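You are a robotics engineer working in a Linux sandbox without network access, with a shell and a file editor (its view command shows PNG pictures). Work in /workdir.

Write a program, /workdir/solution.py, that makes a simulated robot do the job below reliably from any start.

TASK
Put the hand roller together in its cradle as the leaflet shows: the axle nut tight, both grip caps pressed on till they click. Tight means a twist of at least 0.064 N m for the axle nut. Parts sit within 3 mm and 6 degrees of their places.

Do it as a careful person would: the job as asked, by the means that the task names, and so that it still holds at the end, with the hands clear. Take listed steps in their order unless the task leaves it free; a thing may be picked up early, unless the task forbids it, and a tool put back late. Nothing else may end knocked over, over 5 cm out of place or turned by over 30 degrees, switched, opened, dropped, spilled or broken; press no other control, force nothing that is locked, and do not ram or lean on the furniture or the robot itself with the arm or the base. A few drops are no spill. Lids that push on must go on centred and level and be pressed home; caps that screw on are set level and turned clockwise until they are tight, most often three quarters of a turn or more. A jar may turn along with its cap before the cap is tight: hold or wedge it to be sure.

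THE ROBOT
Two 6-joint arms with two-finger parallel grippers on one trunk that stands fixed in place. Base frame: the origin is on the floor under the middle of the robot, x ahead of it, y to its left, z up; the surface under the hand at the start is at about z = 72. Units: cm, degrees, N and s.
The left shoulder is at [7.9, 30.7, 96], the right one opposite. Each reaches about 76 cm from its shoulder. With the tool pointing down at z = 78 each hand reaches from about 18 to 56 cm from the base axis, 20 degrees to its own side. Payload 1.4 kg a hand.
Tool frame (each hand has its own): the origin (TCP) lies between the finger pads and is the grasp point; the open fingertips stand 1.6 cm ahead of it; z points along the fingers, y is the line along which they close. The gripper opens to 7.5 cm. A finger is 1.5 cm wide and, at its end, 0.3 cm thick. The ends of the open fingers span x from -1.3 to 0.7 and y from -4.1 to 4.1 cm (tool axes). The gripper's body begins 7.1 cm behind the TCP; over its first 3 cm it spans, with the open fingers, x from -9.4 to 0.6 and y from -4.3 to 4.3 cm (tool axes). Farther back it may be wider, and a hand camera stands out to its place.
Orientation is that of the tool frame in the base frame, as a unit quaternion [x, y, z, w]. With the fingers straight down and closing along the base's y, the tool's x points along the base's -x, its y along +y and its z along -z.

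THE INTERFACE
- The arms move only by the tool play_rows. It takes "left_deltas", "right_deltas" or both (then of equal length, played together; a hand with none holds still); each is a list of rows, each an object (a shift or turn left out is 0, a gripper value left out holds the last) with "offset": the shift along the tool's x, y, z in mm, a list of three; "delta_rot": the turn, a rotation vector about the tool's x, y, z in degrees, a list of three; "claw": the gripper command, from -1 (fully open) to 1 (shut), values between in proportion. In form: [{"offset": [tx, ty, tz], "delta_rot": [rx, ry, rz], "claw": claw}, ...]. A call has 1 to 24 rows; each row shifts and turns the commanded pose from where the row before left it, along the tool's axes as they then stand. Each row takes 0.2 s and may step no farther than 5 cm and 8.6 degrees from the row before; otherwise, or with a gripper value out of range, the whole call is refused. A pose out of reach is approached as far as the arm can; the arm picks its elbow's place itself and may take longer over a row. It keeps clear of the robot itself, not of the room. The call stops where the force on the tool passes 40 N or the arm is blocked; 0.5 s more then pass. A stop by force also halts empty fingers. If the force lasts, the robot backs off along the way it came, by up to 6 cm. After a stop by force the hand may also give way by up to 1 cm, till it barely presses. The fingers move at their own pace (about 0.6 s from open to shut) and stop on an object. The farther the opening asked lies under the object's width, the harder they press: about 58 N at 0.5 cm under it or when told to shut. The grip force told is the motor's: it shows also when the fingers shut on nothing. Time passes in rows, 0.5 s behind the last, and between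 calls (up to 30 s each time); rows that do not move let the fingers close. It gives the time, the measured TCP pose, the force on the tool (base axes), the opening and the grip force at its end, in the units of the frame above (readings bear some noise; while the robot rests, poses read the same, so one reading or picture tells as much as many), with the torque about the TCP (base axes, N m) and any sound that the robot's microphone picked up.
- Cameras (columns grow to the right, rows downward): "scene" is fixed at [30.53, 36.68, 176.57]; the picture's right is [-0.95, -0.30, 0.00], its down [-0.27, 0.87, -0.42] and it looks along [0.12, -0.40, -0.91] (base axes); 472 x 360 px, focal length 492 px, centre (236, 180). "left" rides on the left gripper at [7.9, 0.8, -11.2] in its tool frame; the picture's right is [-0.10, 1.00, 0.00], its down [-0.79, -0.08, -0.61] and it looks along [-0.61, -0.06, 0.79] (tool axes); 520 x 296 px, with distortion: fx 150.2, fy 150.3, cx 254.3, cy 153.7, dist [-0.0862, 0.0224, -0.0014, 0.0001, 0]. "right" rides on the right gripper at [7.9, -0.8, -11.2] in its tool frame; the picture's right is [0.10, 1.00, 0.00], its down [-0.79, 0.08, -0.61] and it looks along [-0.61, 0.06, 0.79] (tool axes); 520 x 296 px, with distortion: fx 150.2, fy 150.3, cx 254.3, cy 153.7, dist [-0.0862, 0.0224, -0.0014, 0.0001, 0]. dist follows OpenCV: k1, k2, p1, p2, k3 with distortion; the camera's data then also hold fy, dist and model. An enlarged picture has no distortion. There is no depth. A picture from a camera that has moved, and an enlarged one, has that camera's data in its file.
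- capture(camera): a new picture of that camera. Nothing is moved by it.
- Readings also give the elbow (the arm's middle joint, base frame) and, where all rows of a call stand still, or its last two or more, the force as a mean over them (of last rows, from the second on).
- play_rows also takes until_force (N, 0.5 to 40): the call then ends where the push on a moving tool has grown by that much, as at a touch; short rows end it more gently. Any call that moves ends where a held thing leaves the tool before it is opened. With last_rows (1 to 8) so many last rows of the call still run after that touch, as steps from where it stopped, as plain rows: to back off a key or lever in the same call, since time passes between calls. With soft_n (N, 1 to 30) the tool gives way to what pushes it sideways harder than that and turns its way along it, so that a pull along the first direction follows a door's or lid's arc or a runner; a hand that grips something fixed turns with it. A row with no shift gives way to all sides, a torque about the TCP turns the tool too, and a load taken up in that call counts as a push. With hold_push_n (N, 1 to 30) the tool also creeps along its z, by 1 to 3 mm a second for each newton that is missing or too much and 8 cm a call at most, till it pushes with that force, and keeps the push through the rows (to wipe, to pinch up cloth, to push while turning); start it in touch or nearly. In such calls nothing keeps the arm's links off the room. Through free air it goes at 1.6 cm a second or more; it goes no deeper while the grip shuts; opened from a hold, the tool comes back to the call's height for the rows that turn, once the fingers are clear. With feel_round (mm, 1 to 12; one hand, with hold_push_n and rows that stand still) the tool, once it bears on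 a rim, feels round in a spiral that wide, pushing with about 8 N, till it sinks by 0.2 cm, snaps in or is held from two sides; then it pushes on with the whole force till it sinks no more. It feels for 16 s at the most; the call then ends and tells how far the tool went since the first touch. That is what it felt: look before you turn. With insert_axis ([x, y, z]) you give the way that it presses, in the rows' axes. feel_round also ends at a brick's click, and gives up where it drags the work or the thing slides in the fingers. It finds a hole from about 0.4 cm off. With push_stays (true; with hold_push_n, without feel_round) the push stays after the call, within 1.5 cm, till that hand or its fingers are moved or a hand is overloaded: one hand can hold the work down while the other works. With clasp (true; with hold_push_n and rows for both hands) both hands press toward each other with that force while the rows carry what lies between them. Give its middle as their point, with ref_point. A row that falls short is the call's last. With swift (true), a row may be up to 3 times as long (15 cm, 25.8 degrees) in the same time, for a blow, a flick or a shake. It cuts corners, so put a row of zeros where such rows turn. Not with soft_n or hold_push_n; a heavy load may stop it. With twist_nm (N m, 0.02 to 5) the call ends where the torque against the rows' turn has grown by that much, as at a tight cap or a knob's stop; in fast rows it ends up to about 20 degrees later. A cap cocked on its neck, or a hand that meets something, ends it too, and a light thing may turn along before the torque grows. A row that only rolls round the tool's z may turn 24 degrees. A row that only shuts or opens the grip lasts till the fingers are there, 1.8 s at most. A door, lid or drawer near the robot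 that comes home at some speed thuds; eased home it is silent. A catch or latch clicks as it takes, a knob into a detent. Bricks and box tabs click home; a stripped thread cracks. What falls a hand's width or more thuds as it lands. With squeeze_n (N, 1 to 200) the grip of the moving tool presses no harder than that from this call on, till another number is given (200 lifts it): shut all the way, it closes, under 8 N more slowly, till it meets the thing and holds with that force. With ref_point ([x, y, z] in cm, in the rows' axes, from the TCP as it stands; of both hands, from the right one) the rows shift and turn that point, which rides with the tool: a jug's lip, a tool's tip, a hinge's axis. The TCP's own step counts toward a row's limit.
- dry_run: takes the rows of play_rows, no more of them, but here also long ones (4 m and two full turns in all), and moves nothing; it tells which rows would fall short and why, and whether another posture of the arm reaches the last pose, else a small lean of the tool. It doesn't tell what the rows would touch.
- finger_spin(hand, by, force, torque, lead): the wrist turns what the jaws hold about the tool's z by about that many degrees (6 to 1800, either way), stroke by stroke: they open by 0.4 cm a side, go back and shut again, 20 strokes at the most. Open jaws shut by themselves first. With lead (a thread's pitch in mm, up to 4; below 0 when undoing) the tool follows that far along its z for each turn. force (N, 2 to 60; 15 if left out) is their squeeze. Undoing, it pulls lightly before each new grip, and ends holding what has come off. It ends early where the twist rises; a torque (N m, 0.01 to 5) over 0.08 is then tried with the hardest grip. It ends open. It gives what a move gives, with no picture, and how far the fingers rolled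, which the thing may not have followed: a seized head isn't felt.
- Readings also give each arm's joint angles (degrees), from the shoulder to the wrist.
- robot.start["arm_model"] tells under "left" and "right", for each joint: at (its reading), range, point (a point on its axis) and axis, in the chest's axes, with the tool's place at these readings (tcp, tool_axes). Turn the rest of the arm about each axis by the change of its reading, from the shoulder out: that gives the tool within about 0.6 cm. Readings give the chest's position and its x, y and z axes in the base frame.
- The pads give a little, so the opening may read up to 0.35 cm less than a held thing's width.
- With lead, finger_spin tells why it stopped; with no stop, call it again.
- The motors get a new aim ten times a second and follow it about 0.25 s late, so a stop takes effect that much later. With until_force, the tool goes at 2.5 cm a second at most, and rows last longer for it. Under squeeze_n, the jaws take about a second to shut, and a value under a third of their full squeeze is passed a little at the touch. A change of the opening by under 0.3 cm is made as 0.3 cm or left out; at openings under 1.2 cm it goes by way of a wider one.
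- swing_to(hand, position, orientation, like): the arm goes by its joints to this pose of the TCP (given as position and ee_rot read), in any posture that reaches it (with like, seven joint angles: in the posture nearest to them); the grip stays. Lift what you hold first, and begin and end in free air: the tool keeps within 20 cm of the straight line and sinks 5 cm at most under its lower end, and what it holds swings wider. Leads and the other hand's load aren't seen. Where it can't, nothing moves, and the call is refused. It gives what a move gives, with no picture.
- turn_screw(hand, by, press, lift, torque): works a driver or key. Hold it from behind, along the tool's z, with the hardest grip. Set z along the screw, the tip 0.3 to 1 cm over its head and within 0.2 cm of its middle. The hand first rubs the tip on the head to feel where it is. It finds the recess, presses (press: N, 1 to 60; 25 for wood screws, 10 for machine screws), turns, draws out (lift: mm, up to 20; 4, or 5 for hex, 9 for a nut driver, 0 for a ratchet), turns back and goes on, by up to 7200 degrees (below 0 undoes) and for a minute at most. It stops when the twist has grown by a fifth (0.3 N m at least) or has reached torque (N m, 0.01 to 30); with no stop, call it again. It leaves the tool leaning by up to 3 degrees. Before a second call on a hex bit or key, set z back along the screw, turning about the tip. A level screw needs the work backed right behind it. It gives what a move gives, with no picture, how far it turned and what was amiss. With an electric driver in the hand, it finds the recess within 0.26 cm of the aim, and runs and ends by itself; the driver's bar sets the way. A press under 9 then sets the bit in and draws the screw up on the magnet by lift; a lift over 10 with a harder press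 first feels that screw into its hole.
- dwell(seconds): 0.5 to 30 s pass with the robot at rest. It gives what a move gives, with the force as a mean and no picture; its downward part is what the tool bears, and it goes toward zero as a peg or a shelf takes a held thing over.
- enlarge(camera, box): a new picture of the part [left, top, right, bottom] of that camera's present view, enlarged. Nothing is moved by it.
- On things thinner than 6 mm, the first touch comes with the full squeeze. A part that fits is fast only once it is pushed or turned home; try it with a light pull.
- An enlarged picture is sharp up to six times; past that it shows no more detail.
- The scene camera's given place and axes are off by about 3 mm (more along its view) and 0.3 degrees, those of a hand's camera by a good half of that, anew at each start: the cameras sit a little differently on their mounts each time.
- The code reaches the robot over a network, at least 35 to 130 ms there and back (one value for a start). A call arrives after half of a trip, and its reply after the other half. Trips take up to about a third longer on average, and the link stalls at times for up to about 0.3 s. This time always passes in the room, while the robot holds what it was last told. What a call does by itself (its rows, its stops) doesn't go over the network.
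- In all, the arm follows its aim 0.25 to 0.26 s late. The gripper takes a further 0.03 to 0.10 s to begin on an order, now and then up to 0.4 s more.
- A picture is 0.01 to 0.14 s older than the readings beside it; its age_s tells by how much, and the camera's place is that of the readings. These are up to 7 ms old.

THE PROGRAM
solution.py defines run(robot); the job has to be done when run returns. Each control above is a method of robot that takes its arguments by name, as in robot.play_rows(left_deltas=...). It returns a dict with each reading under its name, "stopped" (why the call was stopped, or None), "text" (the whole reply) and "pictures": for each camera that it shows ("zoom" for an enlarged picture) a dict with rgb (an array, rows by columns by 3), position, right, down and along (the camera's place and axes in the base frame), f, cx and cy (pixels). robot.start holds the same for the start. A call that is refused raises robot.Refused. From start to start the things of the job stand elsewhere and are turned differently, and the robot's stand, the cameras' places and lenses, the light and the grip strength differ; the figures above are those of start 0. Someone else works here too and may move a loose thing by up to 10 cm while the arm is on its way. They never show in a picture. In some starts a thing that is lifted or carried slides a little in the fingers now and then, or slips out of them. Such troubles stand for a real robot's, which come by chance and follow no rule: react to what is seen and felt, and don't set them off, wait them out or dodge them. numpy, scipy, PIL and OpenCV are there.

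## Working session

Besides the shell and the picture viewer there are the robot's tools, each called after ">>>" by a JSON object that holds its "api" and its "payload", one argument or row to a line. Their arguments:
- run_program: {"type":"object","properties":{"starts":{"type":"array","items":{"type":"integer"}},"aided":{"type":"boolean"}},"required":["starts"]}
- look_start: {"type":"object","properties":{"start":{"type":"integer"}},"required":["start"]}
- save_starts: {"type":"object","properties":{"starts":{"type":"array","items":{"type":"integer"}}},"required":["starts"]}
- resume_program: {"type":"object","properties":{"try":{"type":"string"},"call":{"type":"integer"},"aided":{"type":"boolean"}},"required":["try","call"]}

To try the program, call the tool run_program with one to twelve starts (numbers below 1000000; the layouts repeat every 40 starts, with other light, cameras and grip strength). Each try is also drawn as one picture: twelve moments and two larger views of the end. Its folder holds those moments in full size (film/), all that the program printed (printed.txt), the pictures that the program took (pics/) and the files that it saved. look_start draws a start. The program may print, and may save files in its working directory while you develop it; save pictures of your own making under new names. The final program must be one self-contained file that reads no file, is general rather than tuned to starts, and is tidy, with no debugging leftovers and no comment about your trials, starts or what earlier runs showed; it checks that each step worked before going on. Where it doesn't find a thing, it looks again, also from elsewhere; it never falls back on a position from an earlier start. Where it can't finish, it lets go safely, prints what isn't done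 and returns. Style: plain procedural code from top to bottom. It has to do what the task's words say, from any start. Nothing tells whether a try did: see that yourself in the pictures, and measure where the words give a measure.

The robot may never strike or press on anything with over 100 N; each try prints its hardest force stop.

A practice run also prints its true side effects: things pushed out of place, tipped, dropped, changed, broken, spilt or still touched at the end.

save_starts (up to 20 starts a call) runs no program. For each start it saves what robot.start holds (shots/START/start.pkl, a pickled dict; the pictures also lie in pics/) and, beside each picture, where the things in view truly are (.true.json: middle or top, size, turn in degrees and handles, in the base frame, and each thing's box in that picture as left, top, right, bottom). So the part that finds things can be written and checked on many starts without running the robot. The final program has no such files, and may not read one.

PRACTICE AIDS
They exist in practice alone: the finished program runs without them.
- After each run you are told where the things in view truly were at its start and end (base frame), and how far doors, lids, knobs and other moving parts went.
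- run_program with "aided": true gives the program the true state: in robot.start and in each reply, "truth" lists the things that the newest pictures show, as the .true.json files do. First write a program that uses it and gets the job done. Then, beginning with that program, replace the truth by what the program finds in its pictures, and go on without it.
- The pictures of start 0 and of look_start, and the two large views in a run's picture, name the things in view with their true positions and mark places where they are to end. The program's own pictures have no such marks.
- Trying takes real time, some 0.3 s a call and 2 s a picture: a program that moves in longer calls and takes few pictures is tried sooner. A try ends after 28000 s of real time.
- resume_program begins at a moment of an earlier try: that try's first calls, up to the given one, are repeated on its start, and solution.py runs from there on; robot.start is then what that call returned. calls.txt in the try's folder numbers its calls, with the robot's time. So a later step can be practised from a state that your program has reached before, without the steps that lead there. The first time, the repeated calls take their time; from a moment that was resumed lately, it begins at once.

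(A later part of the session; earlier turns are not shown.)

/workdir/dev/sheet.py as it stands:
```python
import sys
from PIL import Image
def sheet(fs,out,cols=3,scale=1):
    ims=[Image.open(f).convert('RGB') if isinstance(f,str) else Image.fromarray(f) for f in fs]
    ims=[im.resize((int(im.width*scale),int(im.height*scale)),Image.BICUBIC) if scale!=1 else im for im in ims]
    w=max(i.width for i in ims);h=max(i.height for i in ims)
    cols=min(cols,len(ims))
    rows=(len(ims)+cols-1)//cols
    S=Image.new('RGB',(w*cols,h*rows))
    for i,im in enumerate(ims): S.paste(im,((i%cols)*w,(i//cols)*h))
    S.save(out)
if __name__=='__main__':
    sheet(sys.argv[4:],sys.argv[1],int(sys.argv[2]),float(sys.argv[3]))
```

```bash
mkdir -p /workdir/src; cd /workdir/src; cat > a_head.py <<'EOF'
"""Puts the hand roller together in its cradle.

All places are in the mat's frame: origin in the middle of the mat's top, axes
along those of the robot's base, lengths in cm.  Poses are 4 x 4 matrices.
The hand cameras find their own pose from the grid printed on the mat, and
each such fix refines a model of how the arms differ from their readings.
"""
import cv2
import numpy as np
from scipy.ndimage import gaussian_filter1d

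HANDS = ("left", "right")
UP = np.array([0.0, 0.0, 1.0])
MAT_HALF = np.array([16.5, 39.0])
MAT_HEIGHT = 72.6
TABLE = -0.6

world = {}
arms = {}


class Trouble(Exception):
    """A step that did not work."""


# ---------------------------------------------------------------- poses

def unit(v):
    v = np.asarray(v, float)
    return v / np.maximum(np.linalg.norm(v, axis=-1, keepdims=True), 1e-12)


def rot(vector):
    return cv2.Rodrigues(np.asarray(vector, float))[0]


def rotvec(R):
    return cv2.Rodrigues(np.array(R[:3, :3], float))[0].ravel()


def pose(p=(0, 0, 0), R=np.eye(3)):
    T = np.eye(4)
    T[:3, :3], T[:3, 3] = R, p
    return T


def inverse(T):
    return pose(-T[:3, :3].T @ T[:3, 3], T[:3, :3].T)


def carry(T, points):
    return np.asarray(points, float) @ T[:3, :3].T + T[:3, 3]


def shifted(T, offset):
    return pose(T[:3, 3] + offset, T[:3, :3])


def twisted(T, twist, pivot=None):
    """T turned about the pivot (its origin if none) by twist[3:], then shifted by twist[:3]."""
    pivot = T[:3, 3] if pivot is None else pivot
    R = rot(twist[3:])
    return pose(pivot + R @ (T[:3, 3] - pivot) + twist[:3], R @ T[:3, :3])


def twist_between(A, B, pivot=None):
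    pivot = A[:3, 3] if pivot is None else pivot
    D = B @ inverse(A)
    return np.r_[carry(D, pivot) - pivot, rotvec(D)]


def turn(axis, degrees):
    return rot(np.eye(3)["xyz".index(axis)] * np.radians(degrees))


def facing(azimuth, pitch=0.0, lean=0.0):
    """Tool axes: fingers down, swung towards the azimuth by pitch and sideways by lean."""
    return turn("z", azimuth) @ turn("x", lean) @ turn("y", 180 - pitch)


def angle_between(a, b):
    return np.degrees(np.arccos(np.clip(unit(a) @ unit(b), -1, 1)))


def heading(v):
    return np.degrees(np.arctan2(v[1], v[0]))


EOF
cat > b_arm.py <<'EOF'
# ---------------------------------------------------------------- arm kinematics

UPPER_ARM, FOREARM, WRIST_LINK, SHOULDER_OUT = 26.4, 25.225, 7.4, 2.0
WRIST_IN_TOOL = np.array([-4.4, 0.0, -16.633])
ELBOW_STRAIGHT = np.radians(13.77)
JOINT_LOW = np.radians([-140, -86, 14, -87, -86, -117])
JOINT_HIGH = np.radians([140, 116, 173, 87, 86, 117])


def arm_base(hand):
    return np.array([6.0, 30.0 if hand == "left" else -30.0, 96.0]) - world["origin"]


def joints_for(hand, T):
    """Joint angles for tool poses of any leading shape, and the reach left to spare."""
    R, z = T[..., :3, :3], T[..., :3, 2]
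    wrist = T[..., :3, 3] + R @ WRIST_IN_TOOL - arm_base(hand)
    yaw = np.arctan2(wrist[..., 1], wrist[..., 0])
    out = np.stack([np.cos(yaw), np.sin(yaw), 0 * yaw], -1)
    side = np.arcsin(np.clip(np.sum(z * np.cross(UP, out), -1), -1, 1))
    dip = np.arctan2(np.sum(z * out, -1), z[..., 2]) % (2 * np.pi)
    u = np.sum(wrist * out, -1) - SHOULDER_OUT - WRIST_LINK * np.sin(dip)
    v = wrist[..., 2] - WRIST_LINK * np.cos(dip)
    span = np.hypot(u, v)
    bend = np.arccos(np.clip((span ** 2 - UPPER_ARM ** 2 - FOREARM ** 2) / (2 * UPPER_ARM * FOREARM), -1, 1))
    shoulder = np.arctan2(u, v) - np.arctan2(FOREARM * np.sin(bend), UPPER_ARM + FOREARM * np.cos(bend))
    elbow = bend + ELBOW_STRAIGHT
    x0 = out * np.cos(dip)[..., None] - UP * np.sin(dip)[..., None]
    roll = np.arctan2(np.sum(R[..., 0] * np.cross(z, x0), -1), np.sum(R[..., 0] * x0, -1))
    return np.stack([yaw, shoulder, elbow, dip - shoulder - elbow, side, roll], -1), UPPER_ARM + FOREARM - span


def chain(hand, q):
    """Tool pose for joint angles, with a point on each joint's axis and that axis."""
    out = np.array([np.cos(q[0]), np.sin(q[0]), 0.0])
    across = np.cross(UP, out)
    dip = q[1] + q[2] + q[3]
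    points = [arm_base(hand), arm_base(hand) + SHOULDER_OUT * out]
    for length, angle in ((UPPER_ARM, q[1]), (FOREARM, q[1] + q[2] - ELBOW_STRAIGHT), (WRIST_LINK, dip)):
        points.append(points[-1] + length * (np.sin(angle) * out + np.cos(angle) * UP))
    x0 = out * np.cos(dip) - UP * np.sin(dip)
    z = np.cos(q[4]) * (np.sin(dip) * out + np.cos(dip) * UP) + np.sin(q[4]) * across
    x = np.cos(q[5]) * x0 + np.sin(q[5]) * np.cross(z, x0)
    R = np.c_[x, np.cross(z, x), z]
    axes = np.array([UP, across, across, across, -x0, z])
    return pose(points[-1] - R @ WRIST_IN_TOOL, R), np.array(points + points[-1:]), axes


def room_left(hand, T):
    """How far inside the arm's limits poses lie, roughly in cm; below zero is out of reach."""
    q, spare = joints_for(hand, T)
    return np.minimum(spare, 15 * np.minimum(q - JOINT_LOW, JOINT_HIGH - q).min(-1))


# ---------------------------------------------------------------- how the arm differs from its readings
# The model's terms: joint offsets, sag of four joints, play of the first joint,
# a shift of the base, a shift of the camera on its mount, and a passing rest.

MODEL_MEAN = np.r_[np.zeros(6), np.radians([0.35, 0.1, 0.8, 2.8]), np.radians(-0.12), np.zeros(12)]
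MODEL_SPREAD = np.r_[np.radians([1, 1.5, 1.5, 1.5, 1.5, 3]), np.radians([0.4, 0.5, 0.7, 0.7]), np.radians(0.04),
                     0.5, 0.5, 0.15, 0.15, 0.15, 0.2, 0.06, 0.08, 0.06, np.radians([0.2, 0.15, 0.12])]
MOUNT, REST = slice(14, 17), slice(17, 23)


def model_terms(hand, read):
    T, points, axes = chain(hand, joints_for(hand, read)[0])
    J = np.r_[np.cross(axes, T[:3, 3] - points).T, axes.T]
    weight_at = points[4] + 8 * T[:3, 2]
    load = np.sum(axes * np.cross(weight_at - points, -UP), 1) / 30
    return np.c_[J, J[:, 1:5] * load[1:5], J[:, 0] * arms[hand]["play"], np.eye(6, 3), np.zeros((6, 3)), np.eye(6)]


def true_of(hand, read):
    return twisted(read, model_terms(hand, read) @ arms[hand]["model"])


def read_of(hand, true):
    read = true
    for _ in range(4):
        read = twisted(read, twist_between(true_of(hand, read), true, read[:3, 3]))
    return read


def tool(hand):
    """Where the tool truly is."""
    return true_of(hand, arms[hand]["read"])


def mount(hand):
    """The camera's pose in the tool's frame."""
    return shifted(arms[hand]["mount"], arms[hand]["model"][MOUNT])


def update_model(hand, A, residual, noise):
    arm = arms[hand]
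    gain = arm["cov"] @ A.T @ np.linalg.inv(A @ arm["cov"] @ A.T + noise)
    arm["model"] = arm["model"] + gain @ residual
    cov = arm["cov"] - gain @ A @ arm["cov"]
    arm["cov"] = (cov + cov.T) / 2


def camera_terms(hand):
    A = model_terms(hand, arms[hand]["read"])
    A[:3, MOUNT] = tool(hand)[:3, :3]
    return A


def fade_rest(hand, moved):
    arm = arms[hand]
    keep = np.ones(len(MODEL_MEAN))
    keep[REST] = np.exp(-moved / 12)
    arm["model"] = arm["model"] * keep
    arm["cov"] = arm["cov"] * np.outer(keep, keep) + np.diag((1 - keep ** 2) * MODEL_SPREAD ** 2)


# ---------------------------------------------------------------- moving

def read_pose(reply, hand):
    x, y, z, w = unit(reply[hand + "_ee_rot"])
    R = rot(unit([x, y, z]) * 2 * np.arctan2(np.linalg.norm([x, y, z]), w))
    return pose(np.array(reply[hand + "_position"]) - world["origin"], R)


def take_in(reply):
    world["reply"] = reply
    for hand in HANDS:
        if hand + "_position" in reply:
            arm, read = arms[hand], read_pose(reply, hand)
            step = twist_between(arm["read"], read)
            swing = joints_for(hand, read)[0][0] - joints_for(hand, arm["read"])[0][0]
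            arm["play"] = np.clip(arm["play"] + swing / np.radians(0.12), -1, 1)
            fade_rest(hand, np.linalg.norm(step[:3]) + 15 * np.linalg.norm(step[3:]))
            arm.update(read=read, width=reply[hand + "_grip_width"], force=np.array(reply[hand + "_contact_force"]))
    return reply


def camera_pose(picture):
    u, _, vt = np.linalg.svd(np.c_[picture["right"], picture["down"], picture["along"]])
    return pose(np.array(picture["position"]) - world["origin"], u @ vt)


def wake(robot):
    world.update(robot=robot, origin=np.array([0.0, 0.0, MAT_HEIGHT]))
    for hand in HANDS:
        read, picture = read_pose(robot.start, hand), robot.start["pictures"][hand]
        arms[hand] = dict(read=read, command=read, play=0.0, model=MODEL_MEAN.copy(), cov=np.diag(MODEL_SPREAD ** 2),
                          mount=inverse(read) @ camera_pose(picture), size=np.array(picture["rgb"].shape[1::-1]),
                          lens=(picture["f"], np.array([picture["cx"], picture["cy"]])), held=None)
    take_in(robot.start)


def play(hand, commands, claw=None, **options):
    """Runs through commanded poses, one row each."""
    arm = arms[hand]
    for first in range(0, len(commands), 24):
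        rows = []
        for T in commands[first:first + 24]:
            step = inverse(arm["command"]) @ T
            rows.append({"offset": (10 * step[:3, 3]).tolist(), "delta_rot": np.degrees(rotvec(step)).tolist()})
            arm["command"] = T
        if claw is not None:
            rows[0]["claw"] = float(claw)
        reply = take_in(world["robot"].play_rows(**{hand + "_deltas": rows}, **options))
        if reply["stopped"]:
            arm["command"] = arm["read"]
            break
    return reply


def line(A, B, step=3.0, degrees=7.0):
    twist = twist_between(A, B)
    n = int(np.ceil(max(np.linalg.norm(twist[:3]) / step, np.degrees(np.linalg.norm(twist[3:])) / degrees, 1)))
    return [twisted(A, twist * k / n) for k in range(1, n + 1)]


def sweep(hand, A, B):
    """The way from A to B by the joints, in steps that one row may take."""
    qa, qb = joints_for(hand, A)[0], joints_for(hand, B)[0]
    fine = [chain(hand, qa + (qb - qa) * s)[0] for s in np.linspace(0, 1, 9)]
    pace = max(max(np.linalg.norm(t[:3]) / 3.5, np.degrees(np.linalg.norm(t[3:])) / 7)
               for t in map(twist_between, fine, fine[1:]))
    n = int(np.ceil(max(8 * pace, 1)))
    return [chain(hand, qa + (qb - qa) * k / n)[0] for k in range(1, n)] + [B]


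EOF
cat > c_grid.py <<'EOF'
# ---------------------------------------------------------------- pictures

def project(view, points):
    d = (np.asarray(points, float) - view["T"][:3, 3]) @ view["T"][:3, :3]
    return view["centre"] + view["f"] * d[..., :2] / np.maximum(d[..., 2:], 0.5)


def depth_of(view, points):
    return (np.asarray(points, float) - view["T"][:3, 3]) @ view["T"][:3, 2]


def rays(view, pixels):
    flat = (np.asarray(pixels, float) - view["centre"]) / view["f"]
    return np.concatenate([flat, np.ones(flat.shape[:-1] + (1,))], -1) @ view["T"][:3, :3].T


def on_plane(view, pixels, z):
    d, eye = rays(view, pixels), view["T"][:3, 3]
    return eye + d * (z - eye[2]) / np.minimum(d[..., 2:], -1e-3)


def in_picture(view, points, margin=4):
    uv = project(view, points)
    size = np.array(view["rgb"].shape[1::-1])
    return (depth_of(view, points) > 2) & np.all((uv > margin) & (uv < size - 1 - margin), -1)


def pixel_motion(view, points):
    """How the pixels of points move as the points do: n x 2 x 3."""
    d = (points - view["T"][:3, 3]) @ view["T"][:3, :3]
    J = np.zeros((len(points), 2, 3))
    J[:, 0, 0] = J[:, 1, 1] = 1
    J[:, :, 2] = -d[:, :2] / d[:, 2:]
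    return (J * (view["f"] / d[:, 2])[:, None, None]) @ view["T"][:3, :3].T


def sample(image, pixels):
    shape = pixels.shape[:-1]
    where = np.clip(pixels, -9999, 9999).reshape(-1, shape[-1], 2).astype(np.float32)
    return cv2.remap(image, where, None, cv2.INTER_LINEAR).reshape(shape + image.shape[2:])


def make_view(picture, T):
    image = picture["rgb"].astype(np.float32)
    red, green, blue = cv2.split(cv2.GaussianBlur(image, (0, 0), 1.2) + 4)
    teal = ((green - red) / (green + red) > 0.07) & (blue > red)
    inner = cv2.erode(teal.astype(np.uint8), np.ones((7, 7), np.uint8), borderValue=0).astype(np.float32)
    light = np.log(image @ np.float32([0.45, 0.3, 0.25]) + 10)
    blur = max(1.0, picture["f"] / 400)
    ridge = cv2.GaussianBlur(light, (0, 0), 0.9 * blur) - cv2.GaussianBlur(light, (0, 0), 2.4 * blur)
    return dict(rgb=picture["rgb"], T=T, f=picture["f"], centre=np.array([picture["cx"], picture["cy"]]) - 0.5,
                teal=teal, inner=inner, ridge=np.clip(ridge, -0.05, 0.05) * inner)


def snap(hand, zoom, aim=None):
    """An enlarged picture round a point (else round the fingertips), posed by the arm's model."""
    arm = arms[hand]
    T = tool(hand) @ mount(hand)
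    aim = carry(tool(hand), [0.5, 0, 3.0]) if aim is None else aim
    half = arm["size"] / (2 * zoom)
    middle = np.clip(project(dict(T=T, f=arm["lens"][0], centre=arm["lens"][1]), aim), half, arm["size"] - half)
    box = [int(round(b)) for b in (*(middle - half), *(middle + half))]
    picture = world["robot"].enlarge(camera=hand, box=box)["pictures"]["zoom"]
    return dict(make_view(picture, T), hand=hand, tool=tool(hand), width=arm["width"])


# ---------------------------------------------------------------- the camera's pose from the mat's grid

GRID_X = 15.5 - 2 * np.arange(16) + np.array([-4, 1, 1, 0, 0, 0, 0, -4, 0, 0, 0, -4, 0, 0, 0, 0]) / 100
GRID_Y = 38.0 - 2 * np.arange(39) + np.array([-4, 0, 1, 4, 5, -3, -1, 1, 4, -1, 1, 2, 4, -3, -1, 1, -1, -1, 0, 2, 4, -2,
                                              -3, 1, -2, -1, 1, 3, -4, -2, 0, 2, -3, -1, 1, 3, -4, -1, 1]) / 100
GRID_MIDDLES = np.array([(x, y - 1, 0) for x in GRID_X for y in GRID_Y[:-1]]
                        + [(x - 1, y, 0) for x in GRID_X[:-1] for y in GRID_Y])
GRID_WAYS = np.array([(0, 1.0, 0)] * (16 * 38) + [(1.0, 0, 0)] * (15 * 39))


def grid_search(view, span):
    """Rough camera pose, but for whole grid cells: the turn that lines the grid up, then height and phase."""
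    rows, columns = np.nonzero(view["inner"])
    if len(rows) < 1500:
        return None
    weight, d = view["ridge"][rows, columns], rays(view, np.c_[columns, rows])
    keep = np.nonzero((weight > np.percentile(weight, 80)) & (unit(d)[:, 2] < -0.3))[0]
    if len(keep) < 300:
        return None
    keep = keep[::max(1, len(keep) // 6000)]
    weight, d = weight[keep], d[keep]
    steps = np.radians(np.arange(-span, span + 0.01, 0.4))
    sharpness = np.zeros((2, len(steps), len(steps)))
    for i, yaw in enumerate(steps):
        turned = d @ rot(UP * yaw).T
        for axis in (0, 1):
            for j, tilt in enumerate(steps):
                bins = np.arctan2(turned[:, axis], -turned @ rot(np.eye(3)[axis] * tilt)[2]) * view["f"] / 1.5
                counts = np.bincount((bins - bins.min()).astype(int), weight)
                sharpness[axis, i, j] = np.sum((counts - gaussian_filter1d(counts, 3)) ** 2)
    i = np.argmax(sharpness.max(2).sum(0))
    R = rot([*steps[sharpness[:, i].argmax(1)], 0]) @ rot(UP * steps[i])
    T, d = twisted(view["T"], np.r_[0, 0, 0, rotvec(R)], view["tool"][:3, 3]), d @ R.T
    options = []
    for rise in np.arange(-2, 2.01, 0.08):
        hits = T[:2, 3] - d[:, :2] * (T[2, 3] + rise) / d[:, 2:] - [1.5, 0]
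        folds = [gaussian_filter1d(np.bincount((h % 2 * 20).astype(int) % 40, weight, 40), 1, mode="wrap") for h in hits.T]
        options.append((sum(f.max() for f in folds), [1 - ((f.argmax() + 0.5) / 20 + 1) % 2 for f in folds] + [rise]))
    return shifted(T, max(options)[1])


def grid_marks(view, reach):
    """Where the grid's lines lie near where they are expected."""
    shown = in_picture(view, GRID_MIDDLES)
    points, ways = GRID_MIDDLES[shown], GRID_WAYS[shown]
    if len(points) < 8:
        return None
    J = pixel_motion(view, points)
    along = np.einsum("nij,nj->ni", J, ways)
    normals = unit(along[:, ::-1] * [-1, 1])
    spacing = 2 * np.abs(np.einsum("ni,nij,nj->n", normals, J, np.cross(ways, UP)))
    offsets = np.arange(-np.ceil(reach) - 1, np.ceil(reach) + 1.01, 0.5)
    track = project(view, points[:, None] + np.linspace(-0.85, 0.85, 25)[:, None] * ways[:, None])
    band = (track[:, None] + offsets[:, None, None] * normals[:, None, None]).reshape(len(points), -1, 2)
    profile, cover = (sample(view[k], band).reshape(len(points), len(offsets), -1).mean(2) for k in ("ridge", "inner"))
    profile[np.abs(offsets) > np.maximum(0.4 * spacing, 1.6)[:, None]] = -1
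    n, k = np.arange(len(points)), np.clip(profile.argmax(1), 1, len(offsets) - 2)
    a, b, c = profile[n, k - 1], profile[n, k], profile[n, k + 1]
    good = (b >= np.maximum(a, c)) & (np.minimum(a, c) > -1) & (b > 0.002) & (cover[n, k] > 0.6) & (spacing > 6)
    found = project(view, points) + normals * (offsets[k] + 0.25 * (a - c) / np.minimum(a - 2 * b + c, -1e-9))[:, None]
    weight = np.clip(b / 0.012, 0, 1) ** 2 * np.clip(np.linalg.norm(along, axis=1) / 15, 0, 1)
    expected = np.sum((cover[:, len(offsets) // 2] > 0.6) & (spacing > 6))
    return points[good], normals[good], found[good], weight[good], expected


def grid_fit(view, T, spread):
    """Camera pose that lays the grid on its picture and the covariance of that, or None."""
    pivot, start, scale = view["tool"][:3, 3], T, max(1.0, view["f"] / 300)
    prior = np.linalg.inv(spread)
    for reach in (7, 4, 2, 1.5):
        marks = grid_marks(dict(view, T=T), reach * scale)
        if marks is None or len(marks[0]) < 12:
            return None
        points, normals, found, weight, expected = marks
        for k in range(4):
            posed = dict(view, T=T)
            miss = np.sum((found - project(posed, points)) * normals, 1) / scale
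            g = np.einsum("ni,nij->nj", normals, pixel_motion(posed, points)) / scale
            A = -np.c_[g, np.cross(points - pivot, g)]
            w = weight / 0.35 ** 2 / (1 + (miss / max(reach / (2 + k), 0.4)) ** 2) ** 2
            H = A.T @ (A * w[:, None])
            T = twisted(T, np.linalg.solve(H + prior, A.T @ (w * miss) - prior @ twist_between(start, T, pivot)), pivot)
    hits = np.sum(np.abs(miss) < 0.6)
    if hits < max(12, 0.5 * expected):
        return None
    return T, np.linalg.inv(H + prior / 100)


def learn_from(view, fit):
    hand, pivot = view["hand"], view["tool"][:3, 3]
    noise = fit[1] + np.diag([0.005] * 3 + [0.0002] * 3) ** 2
    update_model(hand, camera_terms(hand), twist_between(view["T"], fit[0], pivot), noise)
    view.update(tool=tool(hand), T=tool(hand) @ mount(hand), fixed=True)


def look(hand, zoom=1.8, aim=None):
    """A picture whose camera pose is fixed by the grid where that can be seen."""
    view = dict(snap(hand, zoom, aim), fixed=False)
    A = camera_terms(hand)
    spread = 4 * A @ arms[hand]["cov"] @ A.T + np.diag([0.1] * 3 + [0.004] * 3) ** 2
    fit = grid_fit(view, view["T"], spread)
    if fit is None:
        rough = grid_search(view, 3)
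        fit = None if rough is None else grid_fit(view, rough, spread)
    if fit is not None and np.abs(twist_between(view["T"], fit[0], view["tool"][:3, 3])[:3]).max() < 0.9:
        learn_from(view, fit)
    return view


def mat_middle(view, T):
    """Where the mat's middle lies, to whole grid cells, going by its outline."""
    height, width = view["teal"].shape
    pixels = np.mgrid[2:width:4, 2:height:4].reshape(2, -1).T
    pixels = pixels[unit(rays(dict(view, T=T), pixels))[:, 2] < -0.25]
    points = on_plane(dict(view, T=T), pixels, 0)[:, :2]
    vote = np.where(view["teal"][pixels[:, 1], pixels[:, 0]], 1.0, -0.4)
    seen = points[vote > 0]
    guess = 2 * np.round(np.median(seen, 0) / 2)
    inside = [np.abs(points[:, k] - guess[k] - np.arange(-40, 41, 2)[:, None]) < MAT_HALF[k] for k in (0, 1)]
    score = (inside[0] * vote) @ inside[1].T
    return guess + 2 * np.array(np.unravel_index(score.argmax(), score.shape)) - 40


EOF
cat > ../dev/lib.py <<'EOF'
import glob, pickle, sys, time
for _f in sorted(glob.glob('/workdir/src/[a-y]_*.py')):
    exec(compile(open(_f).read(), _f, 'exec'), globals())
np.set_printoptions(precision=2,suppress=True,linewidth=170)
from sheet import sheet
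LOG=[]
KEEP=('rgb','T','f','centre','hand','tool','width','fixed')
def keep(v,**tags):
    LOG.append({k:v[k] for k in KEEP if k in v}|tags); return v
def save(): pickle.dump(LOG,open('log.pkl','wb'))
def revive(v):
    return make_view(dict(rgb=v['rgb'],f=v['f'],cx=v['centre'][0]+.5,cy=v['centre'][1]+.5),v['T'])|v
def load(run): return [revive(v) if 'rgb' in v else v for v in pickle.load(open(f'/workdir/runs/{run}/log.pkl','rb'))]
def rectify(v,o,a,b,ra,rb,res):
    """picture on the plane o + s a + t b; s to the right, t upward"""
    s=np.arange(ra[0],ra[1],res);t=np.arange(rb[1],rb[0],-res)
    P=np.array(o,float)+s[None,:,None]*np.array(a,float)+t[:,None,None]*np.array(b,float)
    im=cv2.remap(v['rgb'],project(v,P).astype(np.float32),None,cv2.INTER_CUBIC)
    for k in np.arange(np.ceil(ra[0]*2),ra[1]*2)/2:
        x=int(round((k-ra[0])/res)); cv2.line(im,(x,im.shape[0]-8),(x,im.shape[0]),(255,255,0),1)
        if k%1==0: cv2.putText(im,'%g'%k,(x-5,im.shape[0]-11),0,0.38,(255,255,0))
    for k in np.arange(np.ceil(rb[0]*2),rb[1]*2)/2:
        y=int(round((rb[1]-k)/res)); cv2.line(im,(0,y),(8,y),(255,255,0),1)
        if k%1==0: cv2.putText(im,'%g'%k,(10,y+4),0,0.38,(255,255,0))
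    return im
def goto(hand,T):
    c=read_of(hand,T); assert room_left(hand,c)>0,(T,joints_for(hand,c))
    r=play(hand,sweep(hand,arms[hand]['command'],c)+[c])
    if r['stopped']: print('STOP',r['stopped'])
def boot(robot):
    wake(robot)
    views={}
    for hand,s in zip(HANDS,(1,-1)):
        goto(hand,pose([44,22*s,20],facing(0,-12)))
        v=snap(hand,1.25,carry(tool(hand),[0,0,12.]))
        T=grid_search(v,7.2); fit=grid_fit(v,T,np.diag([1.]*3+[.03]*3)**2) 
        m=mat_middle(v,T); print(hand,m,m-twist_between(v['T'],T,v['tool'][:3,3])[:2],fit is not None)
        views[hand]=(v,T,m)
    mid=np.mean([m-twist_between(v['T'],T,v['tool'][:3,3])[:2] for v,T,m in views.values()],0)
    off=np.r_[mid,0]; world['origin']=world['origin']+off
    for hand,(v,T,m) in views.items():
        for k in ('read','command'): arms[hand][k]=shifted(arms[hand][k],-off)
        v['T']=shifted(v['T'],-off); v['tool']=shifted(v['tool'],-off)
        learn_from(v,grid_fit(v,shifted(T,-np.r_[m,0]),np.diag([1.]*3+[.03]*3)**2)); keep(v,tag='boot')
    print('origin',world['origin'])
EOF
cd /workdir; cat > solution.py <<'EOF'
import sys; sys.path.insert(0,'/workdir/dev')
from lib import *
def eye(hand,target,az,down,dist):
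    R=facing(az,90-37.6-down); m=mount(hand)
    return pose(np.array(target)-dist*(R@m[:3,2])-R@m[:3,3],R)
def shot(hand,tag,target,az,down,dist,zooms,extra=()):
    goto(hand,eye(hand,target,az,down,dist))
    T0=tool(hand)
    v=keep(look(hand,1.6,target),tag=tag+'_w')
    print(tag,v['fixed'],twist_between(T0,tool(hand))[:3]*10,tool(hand)[:3,3])
    for z in zooms: keep(snap(hand,z,target),tag=tag)
    for i,t in enumerate(extra): keep(snap(hand,6,t),tag=tag+str(i))
def run(robot):
    boot(robot)
    goto('right',pose([-15,-45,25],facing(-30,0)))
    h='left'
    ax=np.array([5.5,6,0])
    for az in (-20,-70,20):
        shot(h,'axle',ax+[0,0,6],az,35,23,[3.5],[ax+[0,0,9.5],ax+[0,0,.5]])
    for az in (-10,-60):
        shot(h,'pins',ax+[0,-11,5],az,35,21,[3.5],[ax+[0,-8,6],ax+[0,-14.5,6]])
    shot(h,'top',ax+[0,-2,2],-20,75,25,[3.5],[ax,ax+[0,-8,4],ax+[0,-14.5,4]])
    shot(h,'bushB',[3.5,24,.75],0,35,20,[6])
    shot(h,'bushB',[3.5,24,.75],0,75,19,[6])
    o=np.array([47.5,8,72.6])
    shot(h,'bushA',np.array([51.7,24.2,73.3])-o,0,35,20,[6])
    shot(h,'bushA',np.array([51.7,24.2,73.3])-o,0,75,19,[6])
    shot(h,'sleeve',np.array([44,13.7,79.6])-o,0,75,19,[6])
    shot(h,'core',np.array([32.5,14.5,79.6])-o,-30,80,19,[6])
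    goto(h,pose([-15,45,25],facing(30,0)))
    h='right'
    goto(h,pose([-5,-25,22],facing(0,0)))
    for tag,p in (('grip',[42.4,-18.8,73.7]),('nut',[45.3,-28.3,73.1]),('cap',[43.5,1.1,73.2])):
        shot(h,tag,np.array(p)-o,0,35,21,[6 if tag!='grip' else 4])
        shot(h,tag,np.array(p)-o,0,80,20,[6 if tag!='grip' else 4])
    shot(h,'arm',np.array([31.3,-3.3,74.3])-o,14,80,22,[3.2])
    # the other gripper
    goto(h,pose([-5,-25,22],facing(0,0)))
    goto('left',pose([-5,8,16],facing(0,0))); keep(look('left'),tag='lw')
    for az in (80,45):
        shot(h,'finger',carry(tool('left'),[-2,0,-5]),az,15,28,[3],[carry(tool('left'),[0,-3.7,0])])
        LOG[-1]['other']=LOG[-2]['other']=LOG[-3]['other']=tool('left')
    keep(snap('left',3,carry(tool('left'),[0,0,-1])),tag='own')
    play('left',[arms['left']['command']]*4,claw=1)
    keep(snap('left',3,carry(tool('left'),[0,0,-1])),tag='own')
    keep(snap(h,3,carry(tool('left'),[-2,0,-5])),tag='shut',other=tool('left'))
    save()
EOF
```

```text
(no output)
```

>>> {"api": "run_program", "payload": {
  "starts": [1]
}}

```text
start 1: the program crashed; ended at 0 s after 0 calls; force stops 0; side effects: none; picture: runs/007_start1/film.png
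truly, at the start (base frame, cm): nylon bush middle [51.7, 24.2, 73.3], turned 124.0 degrees; roller core middle [32.5, 14.5, 76.1], turned -86.0 degrees; rubber sleeve middle [44.0, 13.7, 76.1], turned -171.0 degrees; nylon bush middle [51.0, 32.0, 73.3], turned 90.0 degrees; wooden grip middle [42.4, -18.8, 73.7], turned 99.0 degrees; side arm middle [31.3, -3.3, 74.3], turned -76.0 degrees; axle nut middle [45.3, -28.3, 73.1], turned 90.0 degrees; grip cap middle [43.5, 1.1, 73.2], turned 73.0 degrees; grip cap middle [45.2, 7.2, 73.2], turned 141.0 degrees; project board middle [47.5, 8.0, 74.3], turned -90.0 degrees; roller frame middle [53.0, 6.3, 77.7], turned -90.0 degrees
truly, at the end (base frame, cm): nylon bush middle [51.7, 24.2, 73.3], turned 124.0 degrees; roller core middle [32.5, 14.5, 76.1], turned -86.0 degrees; rubber sleeve middle [44.0, 13.7, 76.1], turned -171.0 degrees; nylon bush middle [51.0, 32.0, 73.3], turned 90.0 degrees; wooden grip middle [42.4, -18.8, 73.7], turned 99.0 degrees; side arm middle [31.3, -3.3, 74.3], turned -76.0 degrees; axle nut middle [45.3, -28.3, 73.1], turned 90.0 degrees; grip cap middle [43.5, 1.1, 73.2], turned 73.0 degrees; grip cap middle [45.2, 7.2, 73.2], turned 141.0 degrees; project board middle [47.5, 8.0, 74.3], turned -90.0 degrees; roller frame middle [53.0, 6.3, 77.7], turned -90.0 degrees
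Traceback (most recent call last):
  File "solution.py", line 14, in run
    boot(robot)
    ~~~~^^^^^^^
  File "/workdir/dev/lib.py", line 34, in boot
    goto(hand,pose([44,22*s,20],facing(0,-12)))
    ~~~~^^^^^^^^^^^^^^^^^^^^^^^^^^^^^^^^^^^^^^^
  File "/workdir/dev/lib.py", line 27, in goto
    c=read_of(hand,T); assert room_left(hand,c)>0,(T,joints_for(hand,c))
                              ^^^^^^^^^^^^^^^^^^^
AssertionError: (array([[-0.98,  0.  , -0.21, 44.  ],
       [ 0.  ,  1.  ,  0.  , 22.  ],
       [ 0.21,  0.  , -0.98, 20.  ],
       [ 0.  ,  0.  ,  0.  ,  1.  ]]), (array([-0.17,  0.91,  0.77,  1.66, -0.04, -0.17]), np.float64(1.7979415933705596)))
```

```bash
cd /workdir; d=$(ls -d runs/* | tail -1); echo $d; cat $d/printed.txt
```

```text
runs/007_start1
Traceback (most recent call last):
  File "solution.py", line 14, in run
    boot(robot)
    ~~~~^^^^^^^
  File "/workdir/dev/lib.py", line 34, in boot
    goto(hand,pose([44,22*s,20],facing(0,-12)))
    ~~~~^^^^^^^^^^^^^^^^^^^^^^^^^^^^^^^^^^^^^^^
  File "/workdir/dev/lib.py", line 27, in goto
    c=read_of(hand,T); assert room_left(hand,c)>0,(T,joints_for(hand,c))
                              ^^^^^^^^^^^^^^^^^^^
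AssertionError: (array([[-0.98,  0.  , -0.21, 44.  ],
       [ 0.  ,  1.  ,  0.  , 22.  ],
       [ 0.21,  0.  , -0.98, 20.  ],
       [ 0.  ,  0.  ,  0.  ,  1.  ]]), (array([-0.17,  0.91,  0.77,  1.66, -0.04, -0.17]), np.float64(1.7979415933705596)))
```

```bash
cd /workdir; sed -i 's/pose(\[44,22\*s,20\],facing(0,-12))/pose([38,22*s,20],facing(0,0))/' dev/lib.py; python3 - <<'EOF'
s=open('solution.py').read()
s=s.replace("""    goto(hand,eye(hand,target,az,down,dist))
""","""    while room_left(hand,read_of(hand,eye(hand,target,az,down,dist)))<0.1:
        down-=3
        if down<20: print('skip',tag); return
    goto(hand,eye(hand,target,az,down,dist))
""")
open('solution.py','w').write(s)
EOF
```

```text
(no output)
```

>>> {"api": "run_program", "payload": {
  "starts": [1]
}}

```text
start 1: the program ran to its end; ended at 74 s after 92 calls; force stops 0; side effects: br lower tipped; picture: runs/008_start1/film.png
truly, at the start (base frame, cm): nylon bush middle [51.7, 24.2, 73.3], turned 124.0 degrees; roller core middle [32.5, 14.5, 76.1], turned -86.0 degrees; rubber sleeve middle [44.0, 13.7, 76.1], turned -171.0 degrees; nylon bush middle [51.0, 32.0, 73.3], turned 90.0 degrees; wooden grip middle [42.4, -18.8, 73.7], turned 99.0 degrees; side arm middle [31.3, -3.3, 74.3], turned -76.0 degrees; axle nut middle [45.3, -28.3, 73.1], turned 90.0 degrees; grip cap middle [43.5, 1.1, 73.2], turned 73.0 degrees; grip cap middle [45.2, 7.2, 73.2], turned 141.0 degrees; project board middle [47.5, 8.0, 74.3], turned -90.0 degrees; roller frame middle [53.0, 6.3, 77.7], turned -90.0 degrees
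truly, at the end (base frame, cm): nylon bush middle [51.7, 24.2, 73.3], turned 124.0 degrees; roller core middle [32.5, 14.5, 76.1], turned -86.0 degrees; rubber sleeve middle [44.0, 13.7, 76.1], turned -172.0 degrees; nylon bush middle [51.0, 32.0, 73.3], turned 90.0 degrees; wooden grip middle [42.4, -18.5, 73.7], turned 100.0 degrees; side arm middle [31.3, -3.3, 74.3], turned -76.0 degrees; axle nut middle [45.3, -28.3, 73.1], turned 90.0 degrees; grip cap middle [43.5, 1.1, 73.2], turned 73.0 degrees; grip cap middle [45.2, 7.2, 73.2], turned 141.0 degrees; roller frame middle [46.1, 2.5, 75.1], turned -59.0 degrees; project board middle [47.5, 8.0, 74.3], turned -90.0 degrees; hand roller leaflet middle [78.3, 19.2, 85.3], turned -81.0 degrees
left [48.  8.] [47.52  8.28] False
right [48.  8.] [47.77  8.27] False
origin [47.65  8.27 72.6 ]
axle True [0.66 0.56 0.31] [-1.44  9.46 11.14]
axle True [-0.29 -1.98  0.18] [ 3.26 13.17 11.07]
axle True [-0.23  0.27 -0.92] [-2.17  4.01 10.58]
pins True [-0.87  0.59 -0.5 ] [-0.76 -3.5   8.92]
pins True [-0.45  0.28  0.22] [2.38 0.34 9.  ]
top True [ 0.98 -0.25 -0.52] [-0.46  6.55 11.18]
bushB True [ 1.4   0.43 -0.01] [-1.88 24.12  3.64]
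bushB True [ 0.82 -0.82 -0.08] [ 0.82 24.34  5.56]
bushA True [ 0.1  -0.19  0.09] [-1.52 16.44  3.72]
bushA True [0.39 0.15 0.46] [ 1.29 16.23  5.41]
sleeve True [-1.63  2.61  0.46] [-6.59  8.24 12.91]
core True [-0.01 -0.04 -1.59] [-16.35   7.16  11.7 ]
grip True [ 0.08 -2.1  -1.46] [-11.38 -27.66   4.22]
grip True [2.3  0.26 0.7 ] [ -7.05 -26.96   7.05]
nut True [0.01 1.22 0.57] [ -8.55 -36.51   4.04]
nut True [-0.1   0.12  0.26] [ -4.42 -36.88   6.39]
cap True [ 1.64 -1.66 -2.87] [-9.85 -8.08  3.39]
cap True [ 0.89 -0.72 -0.16] [-7.14 -7.2   5.77]
arm True [-1.94 -0.82 -1.86] [-17.85 -12.74   8.71]
finger True [ 0.61  0.64 -0.34] [-4.43 -5.94 23.97]
finger True [-0.18  0.19 -0.48] [-12.15  -2.64  23.83]
```

```bash
cd /workdir/dev; python3 - <<'EOF'
from lib import *
L=load('008_start1')
print([(i,v['tag']) for i,v in enumerate(L)])
sheet([L[i]['rgb'] for i in (3,4,5,7,8,9,15,16,17,23,24,26)],'../pics/a.png',3)
sheet([v['rgb'] for v in L[27:] if not v['tag'].endswith('w')][:21],'../pics/b.png',4,0.9)
EOF
```

```text
[(0, 'boot'), (1, 'boot'), (2, 'axle_w'), (3, 'axle'), (4, 'axle0'), (5, 'axle1'), (6, 'axle_w'), (7, 'axle'), (8, 'axle0'), (9, 'axle1'), (10, 'axle_w'), (11, 'axle'), (12, 'axle0'), (13, 'axle1'), (14, 'pins_w'), (15, 'pins'), (16, 'pins0'), (17, 'pins1'), (18, 'pins_w'), (19, 'pins'), (20, 'pins0'), (21, 'pins1'), (22, 'top_w'), (23, 'top'), (24, 'top0'), (25, 'top1'), (26, 'top2'), (27, 'bushB_w'), (28, 'bushB'), (29, 'bushB_w'), (30, 'bushB'), (31, 'bushA_w'), (32, 'bushA'), (33, 'bushA_w'), (34, 'bushA'), (35, 'sleeve_w'), (36, 'sleeve'), (37, 'core_w'), (38, 'core'), (39, 'grip_w'), (40, 'grip'), (41, 'grip_w'), (42, 'grip'), (43, 'nut_w'), (44, 'nut'), (45, 'nut_w'), (46, 'nut'), (47, 'cap_w'), (48, 'cap'), (49, 'cap_w'), (50, 'cap'), (51, 'arm_w'),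 (52, 'arm'), (53, 'lw'), (54, 'finger_w'), (55, 'finger'), (56, 'finger0'), (57, 'finger_w'), (58, 'finger'), (59, 'finger0'), (60, 'own'), (61, 'own'), (62, 'shut')]
```

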